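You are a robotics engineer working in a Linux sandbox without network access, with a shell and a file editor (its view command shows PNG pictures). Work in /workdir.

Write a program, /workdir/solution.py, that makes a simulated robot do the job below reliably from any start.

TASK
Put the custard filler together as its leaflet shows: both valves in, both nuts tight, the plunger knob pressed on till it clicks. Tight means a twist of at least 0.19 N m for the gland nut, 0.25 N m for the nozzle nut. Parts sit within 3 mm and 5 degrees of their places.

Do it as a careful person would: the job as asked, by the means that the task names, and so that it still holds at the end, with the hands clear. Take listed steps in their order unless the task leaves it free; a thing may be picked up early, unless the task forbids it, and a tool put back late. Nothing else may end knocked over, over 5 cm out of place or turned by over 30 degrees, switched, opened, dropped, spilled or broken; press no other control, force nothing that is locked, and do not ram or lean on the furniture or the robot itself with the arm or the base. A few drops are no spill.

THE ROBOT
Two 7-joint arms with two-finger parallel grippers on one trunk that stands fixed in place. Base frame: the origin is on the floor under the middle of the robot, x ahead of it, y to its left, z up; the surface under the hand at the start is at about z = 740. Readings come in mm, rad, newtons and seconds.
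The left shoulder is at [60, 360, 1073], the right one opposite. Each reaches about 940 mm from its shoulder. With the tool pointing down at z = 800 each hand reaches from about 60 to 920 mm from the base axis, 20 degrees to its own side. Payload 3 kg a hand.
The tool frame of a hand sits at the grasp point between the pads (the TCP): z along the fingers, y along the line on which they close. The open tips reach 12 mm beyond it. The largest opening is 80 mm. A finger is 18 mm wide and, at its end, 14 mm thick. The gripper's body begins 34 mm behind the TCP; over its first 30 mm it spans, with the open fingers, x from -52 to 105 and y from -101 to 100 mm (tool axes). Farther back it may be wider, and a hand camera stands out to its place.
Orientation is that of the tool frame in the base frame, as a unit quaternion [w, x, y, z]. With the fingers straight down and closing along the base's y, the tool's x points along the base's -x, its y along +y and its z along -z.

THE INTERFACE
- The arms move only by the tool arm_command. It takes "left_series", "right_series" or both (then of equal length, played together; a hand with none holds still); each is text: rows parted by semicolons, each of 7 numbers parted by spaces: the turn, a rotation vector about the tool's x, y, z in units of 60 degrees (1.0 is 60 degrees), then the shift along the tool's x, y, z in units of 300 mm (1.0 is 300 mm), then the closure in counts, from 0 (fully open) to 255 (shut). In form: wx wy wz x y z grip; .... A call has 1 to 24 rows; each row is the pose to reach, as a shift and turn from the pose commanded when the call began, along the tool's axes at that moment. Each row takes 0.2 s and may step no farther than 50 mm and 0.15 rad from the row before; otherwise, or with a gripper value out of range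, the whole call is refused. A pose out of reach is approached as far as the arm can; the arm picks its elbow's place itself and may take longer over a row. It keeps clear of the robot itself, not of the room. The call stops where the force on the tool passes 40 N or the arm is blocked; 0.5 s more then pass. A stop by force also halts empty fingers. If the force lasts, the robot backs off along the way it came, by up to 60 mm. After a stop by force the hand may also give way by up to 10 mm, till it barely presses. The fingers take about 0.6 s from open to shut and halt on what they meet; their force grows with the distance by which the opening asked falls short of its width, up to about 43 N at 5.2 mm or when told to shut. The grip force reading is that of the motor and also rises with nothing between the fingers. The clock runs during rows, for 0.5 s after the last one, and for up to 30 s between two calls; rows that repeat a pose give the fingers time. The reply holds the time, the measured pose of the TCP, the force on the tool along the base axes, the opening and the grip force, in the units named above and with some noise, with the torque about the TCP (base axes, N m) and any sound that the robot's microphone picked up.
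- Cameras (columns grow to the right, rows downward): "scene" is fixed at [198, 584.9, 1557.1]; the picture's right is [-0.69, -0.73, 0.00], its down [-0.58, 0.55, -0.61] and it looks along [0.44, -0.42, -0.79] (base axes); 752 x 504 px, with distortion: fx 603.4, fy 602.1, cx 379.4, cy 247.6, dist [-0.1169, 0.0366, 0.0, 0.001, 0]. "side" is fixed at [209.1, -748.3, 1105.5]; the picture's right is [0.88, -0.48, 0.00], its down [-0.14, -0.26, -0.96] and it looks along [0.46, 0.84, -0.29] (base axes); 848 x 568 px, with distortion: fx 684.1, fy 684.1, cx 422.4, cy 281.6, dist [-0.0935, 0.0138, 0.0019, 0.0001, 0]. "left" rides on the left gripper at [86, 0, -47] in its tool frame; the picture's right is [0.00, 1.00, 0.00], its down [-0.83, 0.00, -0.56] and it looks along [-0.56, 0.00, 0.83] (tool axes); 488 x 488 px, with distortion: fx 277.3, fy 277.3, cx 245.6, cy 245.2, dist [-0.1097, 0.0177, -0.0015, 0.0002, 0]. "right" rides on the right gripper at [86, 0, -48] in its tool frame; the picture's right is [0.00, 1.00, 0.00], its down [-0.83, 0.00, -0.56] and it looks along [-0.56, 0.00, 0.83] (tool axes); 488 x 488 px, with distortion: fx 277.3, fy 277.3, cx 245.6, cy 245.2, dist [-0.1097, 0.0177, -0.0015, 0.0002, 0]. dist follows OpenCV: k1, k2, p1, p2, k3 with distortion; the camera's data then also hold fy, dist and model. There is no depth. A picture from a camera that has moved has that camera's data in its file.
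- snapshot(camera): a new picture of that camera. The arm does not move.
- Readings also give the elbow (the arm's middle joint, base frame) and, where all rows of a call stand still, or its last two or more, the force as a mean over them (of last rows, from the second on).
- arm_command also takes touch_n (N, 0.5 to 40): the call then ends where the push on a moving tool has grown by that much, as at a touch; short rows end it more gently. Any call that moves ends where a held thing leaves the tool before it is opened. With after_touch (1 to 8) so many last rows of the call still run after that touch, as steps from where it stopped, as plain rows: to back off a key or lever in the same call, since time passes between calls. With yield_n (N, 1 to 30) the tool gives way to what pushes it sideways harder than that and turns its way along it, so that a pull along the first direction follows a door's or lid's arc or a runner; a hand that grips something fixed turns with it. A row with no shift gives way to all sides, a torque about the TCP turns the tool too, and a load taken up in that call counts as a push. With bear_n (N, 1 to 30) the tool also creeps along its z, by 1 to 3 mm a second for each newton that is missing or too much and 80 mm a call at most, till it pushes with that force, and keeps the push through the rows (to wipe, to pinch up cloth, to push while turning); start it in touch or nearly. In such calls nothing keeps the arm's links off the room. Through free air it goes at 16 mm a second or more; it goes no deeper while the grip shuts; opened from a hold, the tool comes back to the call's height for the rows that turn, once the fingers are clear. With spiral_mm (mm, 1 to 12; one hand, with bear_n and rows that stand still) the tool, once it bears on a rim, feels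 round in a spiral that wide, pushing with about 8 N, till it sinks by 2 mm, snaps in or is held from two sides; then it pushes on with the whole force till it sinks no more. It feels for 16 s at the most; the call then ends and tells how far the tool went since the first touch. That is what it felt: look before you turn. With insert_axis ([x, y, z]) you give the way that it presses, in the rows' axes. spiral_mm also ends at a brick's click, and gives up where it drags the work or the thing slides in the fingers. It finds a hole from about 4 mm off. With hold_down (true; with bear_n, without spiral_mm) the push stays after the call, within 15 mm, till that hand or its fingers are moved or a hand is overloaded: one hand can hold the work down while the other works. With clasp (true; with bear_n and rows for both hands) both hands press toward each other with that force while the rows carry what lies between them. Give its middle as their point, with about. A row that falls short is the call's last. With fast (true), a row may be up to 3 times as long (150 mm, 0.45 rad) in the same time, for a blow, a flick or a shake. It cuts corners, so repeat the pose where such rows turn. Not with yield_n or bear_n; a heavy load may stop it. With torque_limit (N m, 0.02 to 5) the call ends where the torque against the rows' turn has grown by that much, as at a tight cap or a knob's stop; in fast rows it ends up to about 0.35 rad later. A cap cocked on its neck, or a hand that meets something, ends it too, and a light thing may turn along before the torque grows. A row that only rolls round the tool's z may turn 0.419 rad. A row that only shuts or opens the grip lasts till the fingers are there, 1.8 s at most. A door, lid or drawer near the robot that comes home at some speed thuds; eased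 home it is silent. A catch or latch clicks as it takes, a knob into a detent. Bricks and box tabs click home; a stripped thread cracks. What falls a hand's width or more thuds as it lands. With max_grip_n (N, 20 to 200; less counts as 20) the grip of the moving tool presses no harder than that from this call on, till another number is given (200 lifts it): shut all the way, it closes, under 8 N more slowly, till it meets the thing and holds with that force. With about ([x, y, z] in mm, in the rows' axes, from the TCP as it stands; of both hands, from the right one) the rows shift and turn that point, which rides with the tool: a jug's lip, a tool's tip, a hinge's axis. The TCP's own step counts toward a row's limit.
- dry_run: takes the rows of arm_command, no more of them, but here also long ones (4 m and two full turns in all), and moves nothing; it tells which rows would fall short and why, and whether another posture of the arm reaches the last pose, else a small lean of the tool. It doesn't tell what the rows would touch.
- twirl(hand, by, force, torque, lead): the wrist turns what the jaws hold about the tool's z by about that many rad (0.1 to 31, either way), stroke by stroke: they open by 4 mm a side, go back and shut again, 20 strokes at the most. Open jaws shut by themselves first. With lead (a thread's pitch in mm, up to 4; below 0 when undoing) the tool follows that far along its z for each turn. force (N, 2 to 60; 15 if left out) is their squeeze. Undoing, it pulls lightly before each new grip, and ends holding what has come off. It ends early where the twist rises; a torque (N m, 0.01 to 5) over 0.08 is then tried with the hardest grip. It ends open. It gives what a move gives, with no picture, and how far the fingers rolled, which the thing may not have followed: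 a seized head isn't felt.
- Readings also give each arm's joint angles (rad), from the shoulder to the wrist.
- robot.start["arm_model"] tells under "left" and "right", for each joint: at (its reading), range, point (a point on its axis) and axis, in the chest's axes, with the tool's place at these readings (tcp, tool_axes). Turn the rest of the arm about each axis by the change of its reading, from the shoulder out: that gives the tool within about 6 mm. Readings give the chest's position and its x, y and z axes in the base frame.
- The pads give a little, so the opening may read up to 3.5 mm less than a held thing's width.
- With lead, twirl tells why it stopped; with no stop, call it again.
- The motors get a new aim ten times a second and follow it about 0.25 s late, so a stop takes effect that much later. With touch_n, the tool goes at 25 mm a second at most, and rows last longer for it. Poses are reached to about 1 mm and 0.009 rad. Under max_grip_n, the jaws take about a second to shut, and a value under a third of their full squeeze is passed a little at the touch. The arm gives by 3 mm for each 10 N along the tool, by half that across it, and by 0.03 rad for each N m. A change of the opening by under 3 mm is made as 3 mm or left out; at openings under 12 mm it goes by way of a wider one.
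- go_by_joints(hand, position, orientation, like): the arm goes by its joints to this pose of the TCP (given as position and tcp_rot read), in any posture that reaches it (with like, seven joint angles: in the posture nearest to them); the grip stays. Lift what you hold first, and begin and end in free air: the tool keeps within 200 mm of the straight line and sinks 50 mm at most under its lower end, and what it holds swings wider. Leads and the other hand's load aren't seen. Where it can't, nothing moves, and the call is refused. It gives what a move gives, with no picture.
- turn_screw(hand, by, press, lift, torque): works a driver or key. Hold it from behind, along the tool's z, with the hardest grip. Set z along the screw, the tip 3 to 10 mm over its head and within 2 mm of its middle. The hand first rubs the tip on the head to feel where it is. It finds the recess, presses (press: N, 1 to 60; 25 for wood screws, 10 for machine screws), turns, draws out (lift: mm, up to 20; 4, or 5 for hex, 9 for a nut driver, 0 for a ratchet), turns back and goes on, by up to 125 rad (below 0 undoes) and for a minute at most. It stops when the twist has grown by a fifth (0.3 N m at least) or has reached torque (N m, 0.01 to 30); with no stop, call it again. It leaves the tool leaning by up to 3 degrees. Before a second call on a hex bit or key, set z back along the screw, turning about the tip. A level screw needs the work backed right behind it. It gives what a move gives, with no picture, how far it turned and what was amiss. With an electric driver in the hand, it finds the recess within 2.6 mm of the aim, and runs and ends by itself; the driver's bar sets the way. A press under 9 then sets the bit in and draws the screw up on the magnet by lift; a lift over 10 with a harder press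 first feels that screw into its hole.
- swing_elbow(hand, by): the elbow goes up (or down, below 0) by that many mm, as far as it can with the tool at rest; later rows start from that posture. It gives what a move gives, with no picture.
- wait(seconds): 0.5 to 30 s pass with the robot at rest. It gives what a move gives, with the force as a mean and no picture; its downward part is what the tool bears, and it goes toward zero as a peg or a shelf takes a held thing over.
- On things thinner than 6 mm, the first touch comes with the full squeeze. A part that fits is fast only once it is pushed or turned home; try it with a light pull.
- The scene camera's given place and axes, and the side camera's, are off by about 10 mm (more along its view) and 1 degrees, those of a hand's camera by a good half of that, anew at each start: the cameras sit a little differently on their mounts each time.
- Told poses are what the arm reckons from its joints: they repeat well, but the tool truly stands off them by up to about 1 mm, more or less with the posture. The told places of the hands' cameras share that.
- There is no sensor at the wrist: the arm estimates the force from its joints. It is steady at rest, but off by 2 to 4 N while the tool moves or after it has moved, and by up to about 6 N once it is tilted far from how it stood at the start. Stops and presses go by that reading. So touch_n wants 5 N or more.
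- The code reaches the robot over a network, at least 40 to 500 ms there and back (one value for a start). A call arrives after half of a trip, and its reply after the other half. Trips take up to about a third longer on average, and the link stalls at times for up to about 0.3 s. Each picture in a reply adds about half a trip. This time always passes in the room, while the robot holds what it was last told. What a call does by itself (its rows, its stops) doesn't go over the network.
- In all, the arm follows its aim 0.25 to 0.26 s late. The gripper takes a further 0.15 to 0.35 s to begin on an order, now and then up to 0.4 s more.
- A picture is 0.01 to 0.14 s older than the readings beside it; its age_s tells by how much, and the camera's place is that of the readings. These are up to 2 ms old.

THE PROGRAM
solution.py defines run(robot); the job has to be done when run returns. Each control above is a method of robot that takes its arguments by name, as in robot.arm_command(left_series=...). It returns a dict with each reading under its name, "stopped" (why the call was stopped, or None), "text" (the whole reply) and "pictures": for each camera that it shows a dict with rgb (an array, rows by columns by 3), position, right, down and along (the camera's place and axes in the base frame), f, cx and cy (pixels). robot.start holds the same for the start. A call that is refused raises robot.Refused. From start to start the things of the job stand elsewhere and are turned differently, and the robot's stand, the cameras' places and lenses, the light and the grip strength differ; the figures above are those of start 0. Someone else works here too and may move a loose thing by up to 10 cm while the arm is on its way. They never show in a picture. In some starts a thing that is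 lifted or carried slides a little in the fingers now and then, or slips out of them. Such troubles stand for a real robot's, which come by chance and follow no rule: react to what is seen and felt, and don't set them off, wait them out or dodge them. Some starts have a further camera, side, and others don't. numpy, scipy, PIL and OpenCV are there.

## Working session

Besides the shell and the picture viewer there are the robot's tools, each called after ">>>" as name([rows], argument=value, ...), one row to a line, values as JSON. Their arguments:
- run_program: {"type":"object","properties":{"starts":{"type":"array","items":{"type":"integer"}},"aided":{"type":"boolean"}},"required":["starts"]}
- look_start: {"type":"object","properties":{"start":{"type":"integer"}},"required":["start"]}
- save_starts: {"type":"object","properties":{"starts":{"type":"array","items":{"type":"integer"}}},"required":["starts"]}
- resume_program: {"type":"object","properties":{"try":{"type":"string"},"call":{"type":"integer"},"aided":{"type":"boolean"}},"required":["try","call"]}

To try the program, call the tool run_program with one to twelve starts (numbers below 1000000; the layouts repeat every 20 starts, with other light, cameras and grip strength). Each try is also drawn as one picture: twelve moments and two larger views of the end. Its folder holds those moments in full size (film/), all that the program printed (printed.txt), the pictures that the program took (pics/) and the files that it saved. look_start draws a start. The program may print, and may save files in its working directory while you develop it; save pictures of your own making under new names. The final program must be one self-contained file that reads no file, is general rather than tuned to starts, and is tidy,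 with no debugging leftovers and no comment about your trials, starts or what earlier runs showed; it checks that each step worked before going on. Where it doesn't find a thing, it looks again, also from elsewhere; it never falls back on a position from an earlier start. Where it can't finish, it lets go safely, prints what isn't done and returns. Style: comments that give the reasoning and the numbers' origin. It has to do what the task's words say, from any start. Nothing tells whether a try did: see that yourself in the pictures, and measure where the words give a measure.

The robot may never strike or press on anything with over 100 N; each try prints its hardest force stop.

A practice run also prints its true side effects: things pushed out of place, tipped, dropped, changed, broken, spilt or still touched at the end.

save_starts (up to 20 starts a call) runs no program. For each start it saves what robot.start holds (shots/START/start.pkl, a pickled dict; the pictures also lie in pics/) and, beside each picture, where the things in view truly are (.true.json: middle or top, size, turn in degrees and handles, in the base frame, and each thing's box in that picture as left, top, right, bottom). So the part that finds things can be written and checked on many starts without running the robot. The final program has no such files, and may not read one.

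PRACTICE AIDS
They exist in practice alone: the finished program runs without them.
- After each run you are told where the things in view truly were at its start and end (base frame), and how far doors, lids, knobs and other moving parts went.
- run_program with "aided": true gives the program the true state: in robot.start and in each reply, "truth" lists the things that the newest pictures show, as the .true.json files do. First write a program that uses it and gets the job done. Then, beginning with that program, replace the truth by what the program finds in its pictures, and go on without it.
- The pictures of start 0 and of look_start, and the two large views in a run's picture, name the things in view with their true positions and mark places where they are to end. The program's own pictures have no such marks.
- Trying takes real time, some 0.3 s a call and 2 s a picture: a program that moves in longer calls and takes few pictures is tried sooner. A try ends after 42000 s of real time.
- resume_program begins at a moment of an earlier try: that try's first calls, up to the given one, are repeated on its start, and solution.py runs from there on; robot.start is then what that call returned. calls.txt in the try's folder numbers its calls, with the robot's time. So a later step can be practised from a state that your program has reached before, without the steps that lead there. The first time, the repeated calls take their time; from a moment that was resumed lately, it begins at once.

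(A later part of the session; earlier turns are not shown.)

```bash
cd /workdir && cat src/60_job.py
```

```text
# ---------------------------------------------------------------- the job

INLET, BARREL, OUTLET = -82.0, 0.0, 82.0  # along the base
THREAD_LEAD = 2.0

# The leaflet's steps. A part goes in at a port. Heights are those of its foot above the table: rest
# is where it stops under its push (N), and home where it ends after its finish. Where the fingers
# have no room, it may be let go from one of the drops above its rest.
Step = collections.namedtuple("Step", "shape port rest home push drops finish", defaults=((0,), None))
STEPS = (
    Step(VALVE, INLET, 48.3, 48.3, 20, (0, 3, 6, 9), "press"),
    Step(VALVE, OUTLET, 48.3, 48.3, 20, (0, 3, 6, 9), "press"),
    Step(NOZZLE, OUTLET, 63.6, 63.6, 10),
    Step(NOZZLE_NUT, OUTLET, 66.5, 60.5, 8, (0, 3, 6, 9), "screw"),
    Step(PLUNGER, BARREL, 48.3, 48.3, 12, (0, 4, 8)),
    Step(GLAND_NUT, BARREL, 107.4, 101.5, 8, (0, 3), "screw"),
    Step(COLLAR, BARREL, 118.5, 118.5, 8, (0, 3, 6)),
    Step(KNOB, BARREL, 134.7, 133.7, 10, (0,), "press"),
    Step(HOPPER, INLET, 49.7, 49.7, 18),
    Step(LID, INLET, 174.5, 174.5, 16))
# How far above its rest a part may stop and still be in its port, rather than on the rim.
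PROUD = collections.defaultdict(lambda: 2.5, {VALVE: 18, KNOB: 5})
# Where to try next, along and across the pads, after landing on a rim. The ports leave about 1.5 mm of play.
ASIDES = np.array([(0, 0), (2.2, 0), (-2.2, 0), (0, 1.8), (0, -1.8), (4, 0), (-4, 0)])
TWIST = 0.42  # N m; the larger twist asked for is 0.25, and the reading is off by up to 0.15

# Camera places (x, y to the arm's side), headings (to that side) and pitches that cover the table.
SURVEY = ((560, 500, -90, -25), (720, 400, -150, -25), (600, 280, -90, -25), (690, 90, -130, -25),
          (480, 100, -40, -20), (480, 330, 0, -10))
SURVEY_HEIGHT = 1100.0  # the fingertips then pass over the leaflet, the tallest thing
CAMERA_PLACE, CAMERA_LOOK = np.array([86, 0, -47.0]), unit([-0.563, 0, 0.826])  # in the tool frame
LAID_OUT, FALLEN = (0, 10), (0, 10, 21, 48)  # parts rest on table or board; fallen ones also on the base
MOST_MOVES, MOST_REPEATS = 60, 9  # for one step, and of one kind of trouble in it


def lookout(place, distance, heading, pitch):
    """The tool pose at which the camera looks at a place from a distance."""
    axes = tool_axes(heading, pitch)
    return pose(place - axes @ (CAMERA_PLACE + distance * CAMERA_LOOK), axes)


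def believable(thing, views=6):
    """Whether a match is good enough. Bright steel mirrors the table and never matches as well as paint."""
    return thing.match > (0.45 if thing.shape in (NOZZLE, PLUNGER) else 0.55) * views / (views + 0.3)


def apart(one, other, at=(0, 0, 0)):
    """The distance between two poses at a point of theirs, and the angle between their z axes."""
    return np.linalg.norm(carry(one, at) - carry(other, at)), math.acos(min(1, one[:3, 2] @ other[:3, 2]))


class Job:
    def __init__(self, robot):
        self.rig, self.scene = Rig(robot), None
        self.arms = self.rig.arms
        self.done = {}  # the part that each finished step has used
        self.set_aside = []
        self.rest = None  # where the part in hand is to be put down, if not in its seat
        self.turned = collections.defaultdict(float)  # how far each nut has been screwed on

    def note(self, *words):  # dev
        pass  # dev
    # dev
    def seat(self, step, height):
        return self.scene.base.pose @ pose((step.port, 0, height))

    # ---- getting about

    def travel(self, arm, goal, descend=True):
        """Go up, across at the lowest height that is safe, and down to the goal (or stay up there)."""
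        for other in self.arms:
            if other is not arm and not other.parked:
                self.park(other)
        arm.parked = False
        self.cross(arm, goal, descend)

    def park(self, arm):
        self.cross(arm, pose((470, 540 * arm.sign, 1070), tool_axes(0)))
        arm.parked = True

    def cross(self, arm, goal, descend=True):
        start = arm.aim = arm.pose
        for height in np.arange(max(start[2, 3], goal[2, 3]), 1160, 10):
            first, last = (arm.drawn_in(shifted(frame, UP * (height - frame[2, 3])), np.inf) for frame in (start, goal))
            across = arm.course(first, last)
            if self.scene is None or self.scene.passable(arm, np.array([first, *across])):
                break
        else:
            raise Trouble("there is no clear way")
        if apart(start, first)[0] > 1:
            arm.sweep(arm.line(start, first, 20))
        arm.sweep(across)
        if descend and apart(last, goal)[0] > 1:
            arm.sweep(arm.line(last, goal, 20))

    # ---- looking

    def survey(self):
        views = []
        for arm in self.arms:
            for x, y, heading, pitch in SURVEY:
                place = np.array([x, y * arm.sign, SURVEY_HEIGHT])
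                with contextlib.suppress(Trouble):
                    self.travel(arm, lookout(place, 0, heading * arm.sign * DEG, pitch * DEG))
                views.append(arm.look())
        return views

    def look_round(self, place, distance, arms=None):
        """About three views of a place, from well apart and from above all that may stand there."""
        frames = np.array([lookout(place, distance + back, heading * DEG, pitch * DEG) for back in (0, 50)
                           for heading in range(0, 360, 15) for pitch in (3, -12, -25)])
        headings, heights, views = tool_angles(frames)[:, 0], frames[:, 2, 3] - TABLE, []
        for arm in arms or sorted(self.arms, key=lambda arm: arm.parked - arm.sign * place[1] / 150):
            gaps = self.scene.gaps(frames, arm.boxes(), self.scene.obstacles(place, np.inf))
            costs = self.scene.strain(arm, frames) + np.where((gaps > 25) & (heights > 195), heights / 100, np.inf)
            while len(views) < 3 and np.isfinite(costs.min()):
                frame, between = frames[costs.argmin()], np.abs(wrap(headings - headings[costs.argmin()]))
                costs += np.where(between < 25 * DEG, np.inf, 3 * ramp(between, 110 * DEG, 25 * DEG))
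                with contextlib.suppress(Trouble):
                    self.travel(arm, frame)
                    views.append(arm.look())
            if len(views) > 1:
                break
        return views

    def take_stock(self):
        """Find everything. The base, seen from all round, also tells how the cameras sit."""
        cameras = [arm.camera for arm in self.arms]
        for _ in range(3):
            for camera in cameras:
                camera.mount = np.eye(4)
            views = self.survey()
            self.scene = Scene(views, cameras)
            for arm in reversed(self.arms):
                views += self.look_round(self.scene.base.middle, 235, [arm])
            self.scene = Scene(views, cameras)
            if believable(self.scene.base):
                break
        else:
            raise Trouble("the filler's base was not found")
        # Plain colours first: once known, they no longer pass for the harder, grey parts.
        for shape in (LID, KNOB, NOZZLE_NUT, COLLAR, VALVE, VALVE, HOPPER, GLAND_NUT, PLUNGER, NOZZLE):
            part = self.hunt(shape, views, LAID_OUT)
            part.lost = not believable(part)
            self.scene.parts.append(part)

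    def hunt(self, shape, views, levels):
        """Search the whole table for a part. A doubtful find gets a closer look, which adds to the views."""
        visited = []
        while True:
            part = self.scene.find(shape, views, levels)
            self.note("hunt", shape.name, part.middle, round(part.match, 2)) if part.match < SURE or visited else 0  # dev
            seen = any(np.linalg.norm(part.middle - place) < 60 for place in visited)
            if seen or len(visited) == 4 or not 0 < part.match < SURE:
                return part
            visited.append(part.middle)
            views += self.look_round(part.middle, 250)

    def find_again(self, thing, step=None):
        """Look for a thing round its last place, then all over the table; with a step, also in its seat."""
        scene, place = self.scene, np.r_[thing.middle[:2], TABLE + 20]
        thing.lost = True
        if thing in scene.mounted:
            scene.mounted.remove(thing)
        views = self.look_round(place, 270)
        for everywhere in (False, True):
            if everywhere:
                views += self.survey() + self.look_round(scene.base.middle, 235)
            if thing is scene.base:
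                found = find_base(views, scene.things(*scene.mounted))
            elif step and self.seated(thing, step, views, home=not step.finish):
                found = Thing(thing.shape, self.seat(step, step.rest), match=1.0)
                scene.mounted.append(thing)
            elif everywhere:
                found = self.hunt(thing.shape, views, FALLEN)
            else:
                found = scene.find(thing.shape, views, FALLEN, np.linalg.norm((PLAN - place)[..., :2], axis=2) < 200)
            self.note("guess", found.middle, round(found.match, 2))  # dev
            if believable(found, min(len(views), 6)):
                thing.lost, thing.confirmed = False, np.linalg.norm(found.middle - thing.middle) < 3
                scene.move(thing, found.pose)
                return
        raise Trouble(f"the {thing.shape.name} is nowhere to be seen")

    def seated(self, part, step, views, home=True):
        """Whether the pictures show a part at home, or at least so far in that it can be brought home."""
        others, seat = self.scene.things(part), self.seat(step, step.home)
        views = best_views(views, carry(seat, UP * (part.shape.height + 16)), 4, others)
        found, lifts = Thing(part.shape, seat), np.outer(np.arange(30), UP)
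        match = likeness(found, views, others, lifts) - 0.002 * lifts[:, 2]
        found.pose = shifted(seat, lifts[match.argmax()])
        refine(found, views, others, (0.3, 0.3, 1, 0.01, 0.01, 0.01))
        off = within(seat, found.middle) - part.shape.middle
        if home:
            near = np.linalg.norm(off) < 3 and found.tilt < 5 * DEG
        else:
            near = np.linalg.norm(off[:2]) < 4 and off[2] < step.rest - step.home + PROUD[part.shape] + 1.5
        self.note("seated", part.shape.name, off, "tilt %.1f match %.2f" % (found.tilt / DEG, likeness(found, views, others)[0]), [v.shot for v in views])  # dev
        return near and likeness(found, views, others)[0] > 0.25

    def follow(self, thing, *views):
        """Fit a resting thing afresh in new pictures; it is lost if they do not bear it out."""
        others = self.scene.things(thing)
        share = sum(view.share(thing, others) for view in views)
        if share < 0.25:
            return
        shifts = np.array(list(itertools.product(*[np.arange(-21, 22, 1.5)] * 2, [0])))
        match = likeness(thing, views, others, shifts) - 0.005 * np.linalg.norm(shifts, axis=1)
        shift, slack = shifts[match.argmax()], (3, 3, 0.05, 0.0005, 0.0005, 0.05)
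        if thing is not self.scene.base:  # a small thing's distance shows poorly, so that is kept
            sight = unit(thing.middle - views[0].eye)
            shift, slack = shift - sight * (shift @ sight), (0.15, 0.15, 0.15, 0.001, 0.001, 0.003)
        found = Thing(thing.shape, shifted(thing.pose, shift))
        refine(found, views, others, slack, (4, 3, 2, 2))
        # Bare wood gives a likeness of 0; glare can bring a true one down to 0.3.
        if np.linalg.norm(shift) < 5 and likeness(found, views, others)[0] > 0.24 * share / (share + 0.3):
            self.scene.move(thing, found.pose)
        elif not thing.confirmed:
            thing.lost = True
            raise Trouble(f"the {thing.shape.name} is not where it was")

    def follow_load(self, arm, view):
        """Fit the pose of the part in the fingers, which may have slid or turned between the pads."""
        part, others, axes = arm.load, self.scene.things(arm.load), arm.pose[:3, :3]
        pivot = UP * within(arm.held, PAD_MIDDLE)[2]
        sight = unit(part.middle - view.eye)
        shifts = np.array(list(itertools.product(*[np.arange(-2, 2.1, 0.5)] * 2))) @ [axes[:, 1], np.cross(axes[:, 1], sight)]
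        match = likeness(part, [view], others, shifts) - 0.01 * np.linalg.norm(shifts, axis=1)
        steady = Thing(part.shape, shifted(part.pose, shifts[match.argmax()]))
        refine(steady, [view], others, (0.2, 0.1, 0.1, 0.002, 0.004, 0.002), (3, 2, 2), axes, pivot)
        guesses = []
        shifts = np.array(list(itertools.product(range(-6, 7, 2), [0], range(-6, 15, 2)))) @ axes.T
        for tilt in np.arange(-20, 21, 5) * DEG:
            guess = Thing(part.shape, arm.pose @ pose(PAD_MIDDLE, turn((0, tilt, 0))) @ pose(-PAD_MIDDLE) @ arm.held)
            match = likeness(guess, [view], others, shifts)
            guesses.append((match.max(), shifted(guess.pose, shifts[match.argmax()])))
        slid = [Thing(part.shape, frame) for _, frame in sorted(guesses, key=lambda guess: -guess[0])[:2]]
        for guess in slid:
            refine(guess, [view], others, (3, 0.1, 3, 0.002, 0.1, 0.002), (5, 3, 2, 2), axes, pivot)
        for guess in (steady, *slid):
            guess.match = likeness(guess, [view], others)[0]
        # One picture tells depth poorly, so a slide is believed only if it fits clearly better.
        margin = 0.03 if arm.misses else 0.05
        best = max(steady, *slid, key=lambda guess: guess.match + margin * (guess is steady))
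        self.note('hyp', *[round(g.match, 2) for g in (steady, *slid)]) if max(g.match for g in slid) > steady.match + 0.02 else 0  # dev
        part.pose, part.match, arm.held = best.pose, best.match, inverse(arm.pose) @ best.pose

    def inspect(self, steps):
        """Those of some steps (each with its part) whose part the pictures do not show at home."""
        middle = np.mean([carry(self.seat(step, step.home), step.shape.middle) for step in steps], axis=0)
        views = self.look_round(middle, 200 if len(steps) == 1 else 270)
        self.follow(self.scene.base, *views)
        return [step for step, part in steps.items() if not self.seated(part, step, views)]

    # ---- handling

    def pick(self, part, plan):
        arm, planned = plan.arm, part.pose
        self.travel(arm, shifted(plan.frame, UP * 85), descend=False)
        arm.set_opening(plan.opening)
        for lift in (35, 6):
            self.follow(part, arm.look())
            if apart(part.pose, planned, part.shape.middle)[0] > 4:
                raise Trouble(f"the {part.shape.name} has shifted")
            goal = part.pose @ inverse(planned) @ plan.frame
            if arm.creep(shifted(goal, UP * lift), 5.0):
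                part.lost = True
                raise Trouble("the hand touched something on its way down")
        arm.settle(shifted(goal, UP * 6))
        if arm.creep(goal, 1.5):
            arm.rise(1.5)
        arm.set_opening(0)
        part.confirmed = False
        if not -5 < arm.width - plan.grasp.width < 2:
            part.lost = True
            arm.set_opening(plan.opening)
            raise Trouble(f"the fingers did not get hold of the {part.shape.name}")
        # The pads centre the part between them and set its axis in their plane.
        held = inverse(arm.pose) @ goal @ inverse(plan.grasp.pose)
        arm.held = shifted(inverse(plan.grasp.pose), (held[:3, 3] - inverse(plan.grasp.pose)[:3, 3]) * (1, 0, 1))
        arm.load, arm.load_width, arm.misses = part, arm.width, 0

    def aim(self, arm, target, drops=(0,)):
        """The best pose for the load at a target, given how it sits in the fingers, and the drop."""
        site, tool = Site(self.scene, arm, arm.load, target, drops), inverse(arm.held)
        _, frame, drop = site.best(tool, arm.load_width + RELEASE_PLAY + 1, site.strains([tool])[0])
        return None if frame is None else (frame @ arm.held, drop)

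    def let_go(self, arm):
        part = arm.load
        arm.set_opening(arm.load_width + RELEASE_PLAY + 1)
        arm.rise(max(55, part.pose[2, 3] + part.shape.height + 30 - arm.pose[2, 3]))

    def insert(self, arm, step, target, drop):
        """Line the load up over its port, lower it until it rests, and let go."""
        scene, part = self.scene, arm.load
        target = inverse(scene.base.pose) @ target
        entry = scene.obstacles(self.seat(step, 0)[:3, 3], 31, part)[:, 2].max() - TABLE - step.rest
        along = unit(np.cross(UP, (scene.base.pose @ target @ inverse(arm.held))[:3, 1]))
        aside = ASIDES[arm.misses] @ [along, np.cross(UP, along)]

        def tool(lift):
            return shifted(scene.base.pose @ target @ inverse(arm.held), aside + UP * lift)

        self.travel(arm, tool(entry + 35), descend=False)
        planned = tool(0)
        for lift in (entry + 12, entry + 4):
            view = arm.look()
            self.follow(scene.base, view)
            self.follow_load(arm, view)
            shift, tilt = apart(tool(0), planned)
            if shift > 4 or tilt > 4 * DEG:
                raise Trouble(f"the {part.shape.name} is not held as planned")
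            if arm.creep(tool(lift), 4.0):
                arm.misses += 1
                raise Trouble(f"the {part.shape.name} touched something above its place")
        arm.settle(tool(entry + 4))
        short = arm.bear(tool(drop or -3)[2, 3], step.push) - tool(0)[2, 3]
        self.note("short", round(short - drop, 1), "drop", drop, "aside", arm.misses)  # dev
        if short > max(PROUD[part.shape], drop + 2.5):
            arm.misses += 1
            arm.rise(tool(entry + 12)[2, 3] - arm.aim[2, 3], 4)
            raise Trouble(f"the {part.shape.name} does not go in")
        self.let_go(arm)
        part.pose = self.seat(step, step.rest)
        scene.mounted.append(part)

    def set_down(self, arm):
        """Put the load down on the table: where it was planned to rest, or else wherever it can."""
        part, planned, self.rest = arm.load, [self.rest] * (self.rest is not None), None
        aims = (self.aim(arm, rest) for rest in itertools.chain(planned, self.resting_places(part)))
        target, _ = next(filter(None, aims), (None, None))
        if target is None:
            raise Trouble(f"there is nowhere to put the {part.shape.name}")

        def tool(lift):
            return shifted(target, UP * lift) @ inverse(arm.held)

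        self.travel(arm, tool(40), descend=False)
        self.follow_load(arm, arm.look())
        if arm.creep(tool(6), 4.0):
            raise Trouble(f"the {part.shape.name} touched something above the table")
        arm.settle(tool(6))
        arm.bear(tool(-2)[2, 3], 5)
        self.let_go(arm)
        part.lost = True

    def press(self, part, step):
        """Push a part home with the shut fingertips. The knob is home once it has clicked."""
        def clicked():
            return part.shape is KNOB and any("snap" in sound or "click" in sound for sound in self.rig.sounds)

        tools = []
        for lean in LEANS[np.abs(LEANS) < 35 * DEG]:
            axes = tool_axes(0, lean)
            tools.append(pose(UP * part.shape.height - axes @ (9 * np.sign(lean), 0, 12.1), axes))
        options = []
        for arm in self.arms:
            site = Site(self.scene, arm, part, self.seat(step, step.home))
            for rank, (tool, strains) in enumerate(zip(tools, site.strains(tools))):
                cost, frame, _ = site.best(tool, 0, strains)
                options.append((cost + 0.3 * rank + arm.parked, arm, frame))
        _, arm, frame = min(options, key=lambda option: option[0])
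        if frame is None:
            raise Trouble(f"the {part.shape.name} is out of reach")
        frame = inverse(self.scene.base.pose) @ frame
        self.travel(arm, shifted(self.scene.base.pose @ frame, UP * 45), descend=False)
        self.follow(self.scene.base, arm.look())
        arm.set_opening(0)
        frame = self.scene.base.pose @ frame
        if not arm.creep(shifted(frame, UP * 8), 4.0):
            arm.settle(shifted(frame, UP * 8))
        short = arm.bear(frame[2, 3] - 4, 36 if part.shape is KNOB else 30, clicked) - frame[2, 3]
        self.note("pressed", round(short, 1), self.rig.sounds)  # dev
        arm.rise(60)
        if abs(short) > 3 or part.shape is KNOB and not clicked():
            part.lost = True
            raise Trouble(f"the {part.shape.name} has not gone home")
        return True

    def screw(self, nut, step):
        """Turn a nut down in strokes, by a turn at the most. Returns whether it is tight.

        It is once the twist has stopped the hand, and stops it again at once after a new grip.
        Well before the thread's end, it takes more stops in a row to rule out a wrong reading.
        """
        plan = plan_strokes(self.scene, self.arms, nut, self.seat(step, step.home))
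        if plan is None:
            raise Trouble(f"there is no room to turn the {nut.shape.name}")
        arm, way, first, span = plan
        opening, pause = way.width + RELEASE_PLAY, self.turned[nut] + 2 * math.pi
        thread = (step.rest - step.home) / THREAD_LEAD * 2 * math.pi

        def tool(angle, sink=0.0):
            left = max(0, thread - self.turned[nut] - angle) * THREAD_LEAD / (2 * math.pi)
            return self.seat(step, step.home + left - sink) @ pose(axes=turn(UP * (first - angle))) @ way.pose

        self.travel(arm, shifted(tool(0), UP * 60), descend=False)
        arm.set_opening(opening)
        self.follow(self.scene.base, arm.look())
        if arm.creep(tool(0)):
            nut.lost = True
            raise Trouble("the hand touched something on its way down")
        stops, tight = 0, False
        while not tight and (stops or self.turned[nut] < pause):
            arm.settle(tool(0))
            arm.set_opening(0)
            before, width = arm.pose, arm.width
            if abs(width - way.width) > 3:
                nut.lost = True
                arm.set_opening(opening)
                raise Trouble(f"the fingers did not get hold of the {nut.shape.name}")
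            # Slowly near the thread's end: the stop comes late, and the base turns along till then.
            angles = [0.0]
            while angles[-1] < span:
                near = self.turned[nut] + angles[-1] > thread - 0.4
                angles.append(min(span, angles[-1] + (0.035 if near else 0.12)))
            stop = arm.play([tool(angle, 0.5) for angle in (*angles[1:], span)], torque_limit=TWIST)
            angle = -rotvec(arm.pose[:3, :3] @ before[:3, :3].T)[2]
            self.note("stroke", round((self.turned[nut] + angle) / DEG), round(angle / DEG), "stop" if stop else "", width, arm.read("contact_force"), arm.read("torque")[2])  # dev
            arm.set_opening(opening)
            self.turned[nut] += angle
            stops = (stops + 1 if angle < 15 * DEG else 1) if stop else 0
            tight = stops >= (2 if self.turned[nut] > thread - 0.5 else 4)
            if not tight:
                back = np.linspace(angle, 0, math.ceil(abs(angle) / 0.11) + 1)[1:]
                arm.play([spun(tool(0), self.seat(step, 0)[:3, 3], -k) for k in (*back, 0)])
        arm.rise(70)
        nut.pose = tool(0) @ inverse(way.pose)
        if not tight and self.turned[nut] > thread + 3 * math.pi:
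            raise Trouble(f"the {nut.shape.name} does not get tight")
        return tight

    # ---- planning the moves

    def route(self, part, step):
        """A grasp that takes a part to its seat, or else to a place on the table from which one does."""
        seat = self.seat(step, step.rest)
        plan = plan_transfer(self.scene, self.arms, part, seat, step.drops)
        if plan:
            return plan, None
        for rest in self.resting_places(part) if self.in_reach(part) else ():
            plan = plan_transfer(self.scene, self.arms, part, rest)
            with self.scene.supposing(part, rest):
                if plan and plan_transfer(self.scene, self.arms, part, seat, step.drops):
                    return plan, rest
        return None

    def in_reach(self, part):
        return plan_transfer(self.scene, self.arms, part, part.pose) is not None

    def plan(self, part, step):
        """Which part to take next, how, and where to rest it: the step's own, or one in its way."""
        scene = self.scene
        route = self.route(part, step)
        if route:
            return part, *route
        loose = [other for other in scene.things(part, *scene.mounted) if other in scene.parts]
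        for other in sorted(loose, key=lambda other: np.linalg.norm(other.middle - part.middle) - other.shape.height):
            with scene.supposing(other, shifted(other.pose, -UP * 500)):
                if not self.in_reach(part):
                    continue
            for rest in self.resting_places(other, (0,)):
                plan = plan_transfer(scene, self.arms, other, rest)
                with scene.supposing(other, rest):
                    if plan and self.route(part, step):
                        return other, plan, rest
        part.lost = True
        raise Trouble(f"no grasp takes the {part.shape.name} to its place")

    def resting_places(self, part, tilts=None):
        spots = self.scene.free_spots(np.array([580, 0.3 * part.middle[1]]))
        for tilt, spot in itertools.product(tilts or (0, LYING[part.shape]), spots):
            for heading in (90, -90, 45, -45, 0) if tilt else (0,):
                axes = turn(UP * heading * DEG) @ turn([0, tilt * DEG, 0])
                middle = (axes @ part.shape.middle) * (1, 1, 0)
                yield pose(spot - middle - UP * (part.shape.hull @ axes[2]).min(), axes)

    # ---- the steps

    def advance(self, part, step):
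        """Do the next thing that a step needs. Returns whether the step is done."""
        scene, arm = self.scene, next((arm for arm in self.arms if arm.load), None)
        if scene.base.lost:
            if arm:  # the hands have to be free for looking
                self.set_down(arm)
            self.find_again(scene.base)
        elif arm:
            wanted = arm.load is part and self.rest is None and arm.misses < len(ASIDES)
            aim = wanted and self.aim(arm, self.seat(step, step.rest), step.drops)
            if aim:
                self.insert(arm, step, *aim)
            else:
                self.set_down(arm)
        elif part.lost:
            self.find_again(part, step)
        elif part not in scene.mounted:
            while self.set_aside:
                self.find_again(self.set_aside.pop())
            taken, plan, self.rest = self.plan(part, step)
            self.set_aside += [taken] * (taken is not part)
            self.pick(taken, plan)
        elif not step.finish or getattr(self, step.finish)(part, step):
            part.pose = self.seat(step, step.home)
            if not self.inspect({step: part}):
                return True
            part.lost = True
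            raise Trouble(f"the {part.shape.name} does not sit in its place")
        return False

    def assemble(self):
        self.take_stock()
        for step in STEPS:
            # Of the two valves, each port takes the one on its own side.
            side = self.seat(step, 0)[1, 3] - self.scene.base.pose[1, 3]
            part = max((p for p in self.scene.parts if p.shape is step.shape and p not in self.scene.mounted),
                       key=lambda p: side * p.middle[1])
            troubles = collections.Counter()
            for _ in range(MOST_MOVES):
                try:
                    if self.advance(part, step):
                        break
                except (Trouble, self.rig.robot.Refused) as trouble:
                    troubles[str(trouble)] += 1
                    if troubles[str(trouble)] > MOST_REPEATS:
                        raise
                    print(f"Trying again: {trouble}.")
            else:
                raise Trouble(f"the {step.shape.name} could not be fitted")
            self.done[step] = part
        # Valves, plunger and the hopper's rim are covered by now; they were seen at home after their steps.
        in_sight = {step: part for step, part in self.done.items() if step.shape not in (VALVE, PLUNGER, HOPPER)}
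        for step in self.inspect(in_sight):
            del self.done[step]

    def withdraw(self):
        """Put down what a hand still holds, and take both hands away."""
        for arm in sorted(self.arms, key=lambda arm: arm.parked):
            for _ in range(3):
                with contextlib.suppress(Trouble, self.rig.robot.Refused):
                    if arm.load:
                        self.set_down(arm)
                    if not arm.parked:
                        self.park(arm)


def run(robot):
    job = Job(robot)
    try:
        job.assemble()
    except (Trouble, robot.Refused) as trouble:
        print(f"Giving up: {trouble}.")
    job.withdraw()
    left = [step.shape.name for step in STEPS if step not in job.done]
    print(f"Not done: {', '.join(left)}." if left else "The custard filler is put together.")
```

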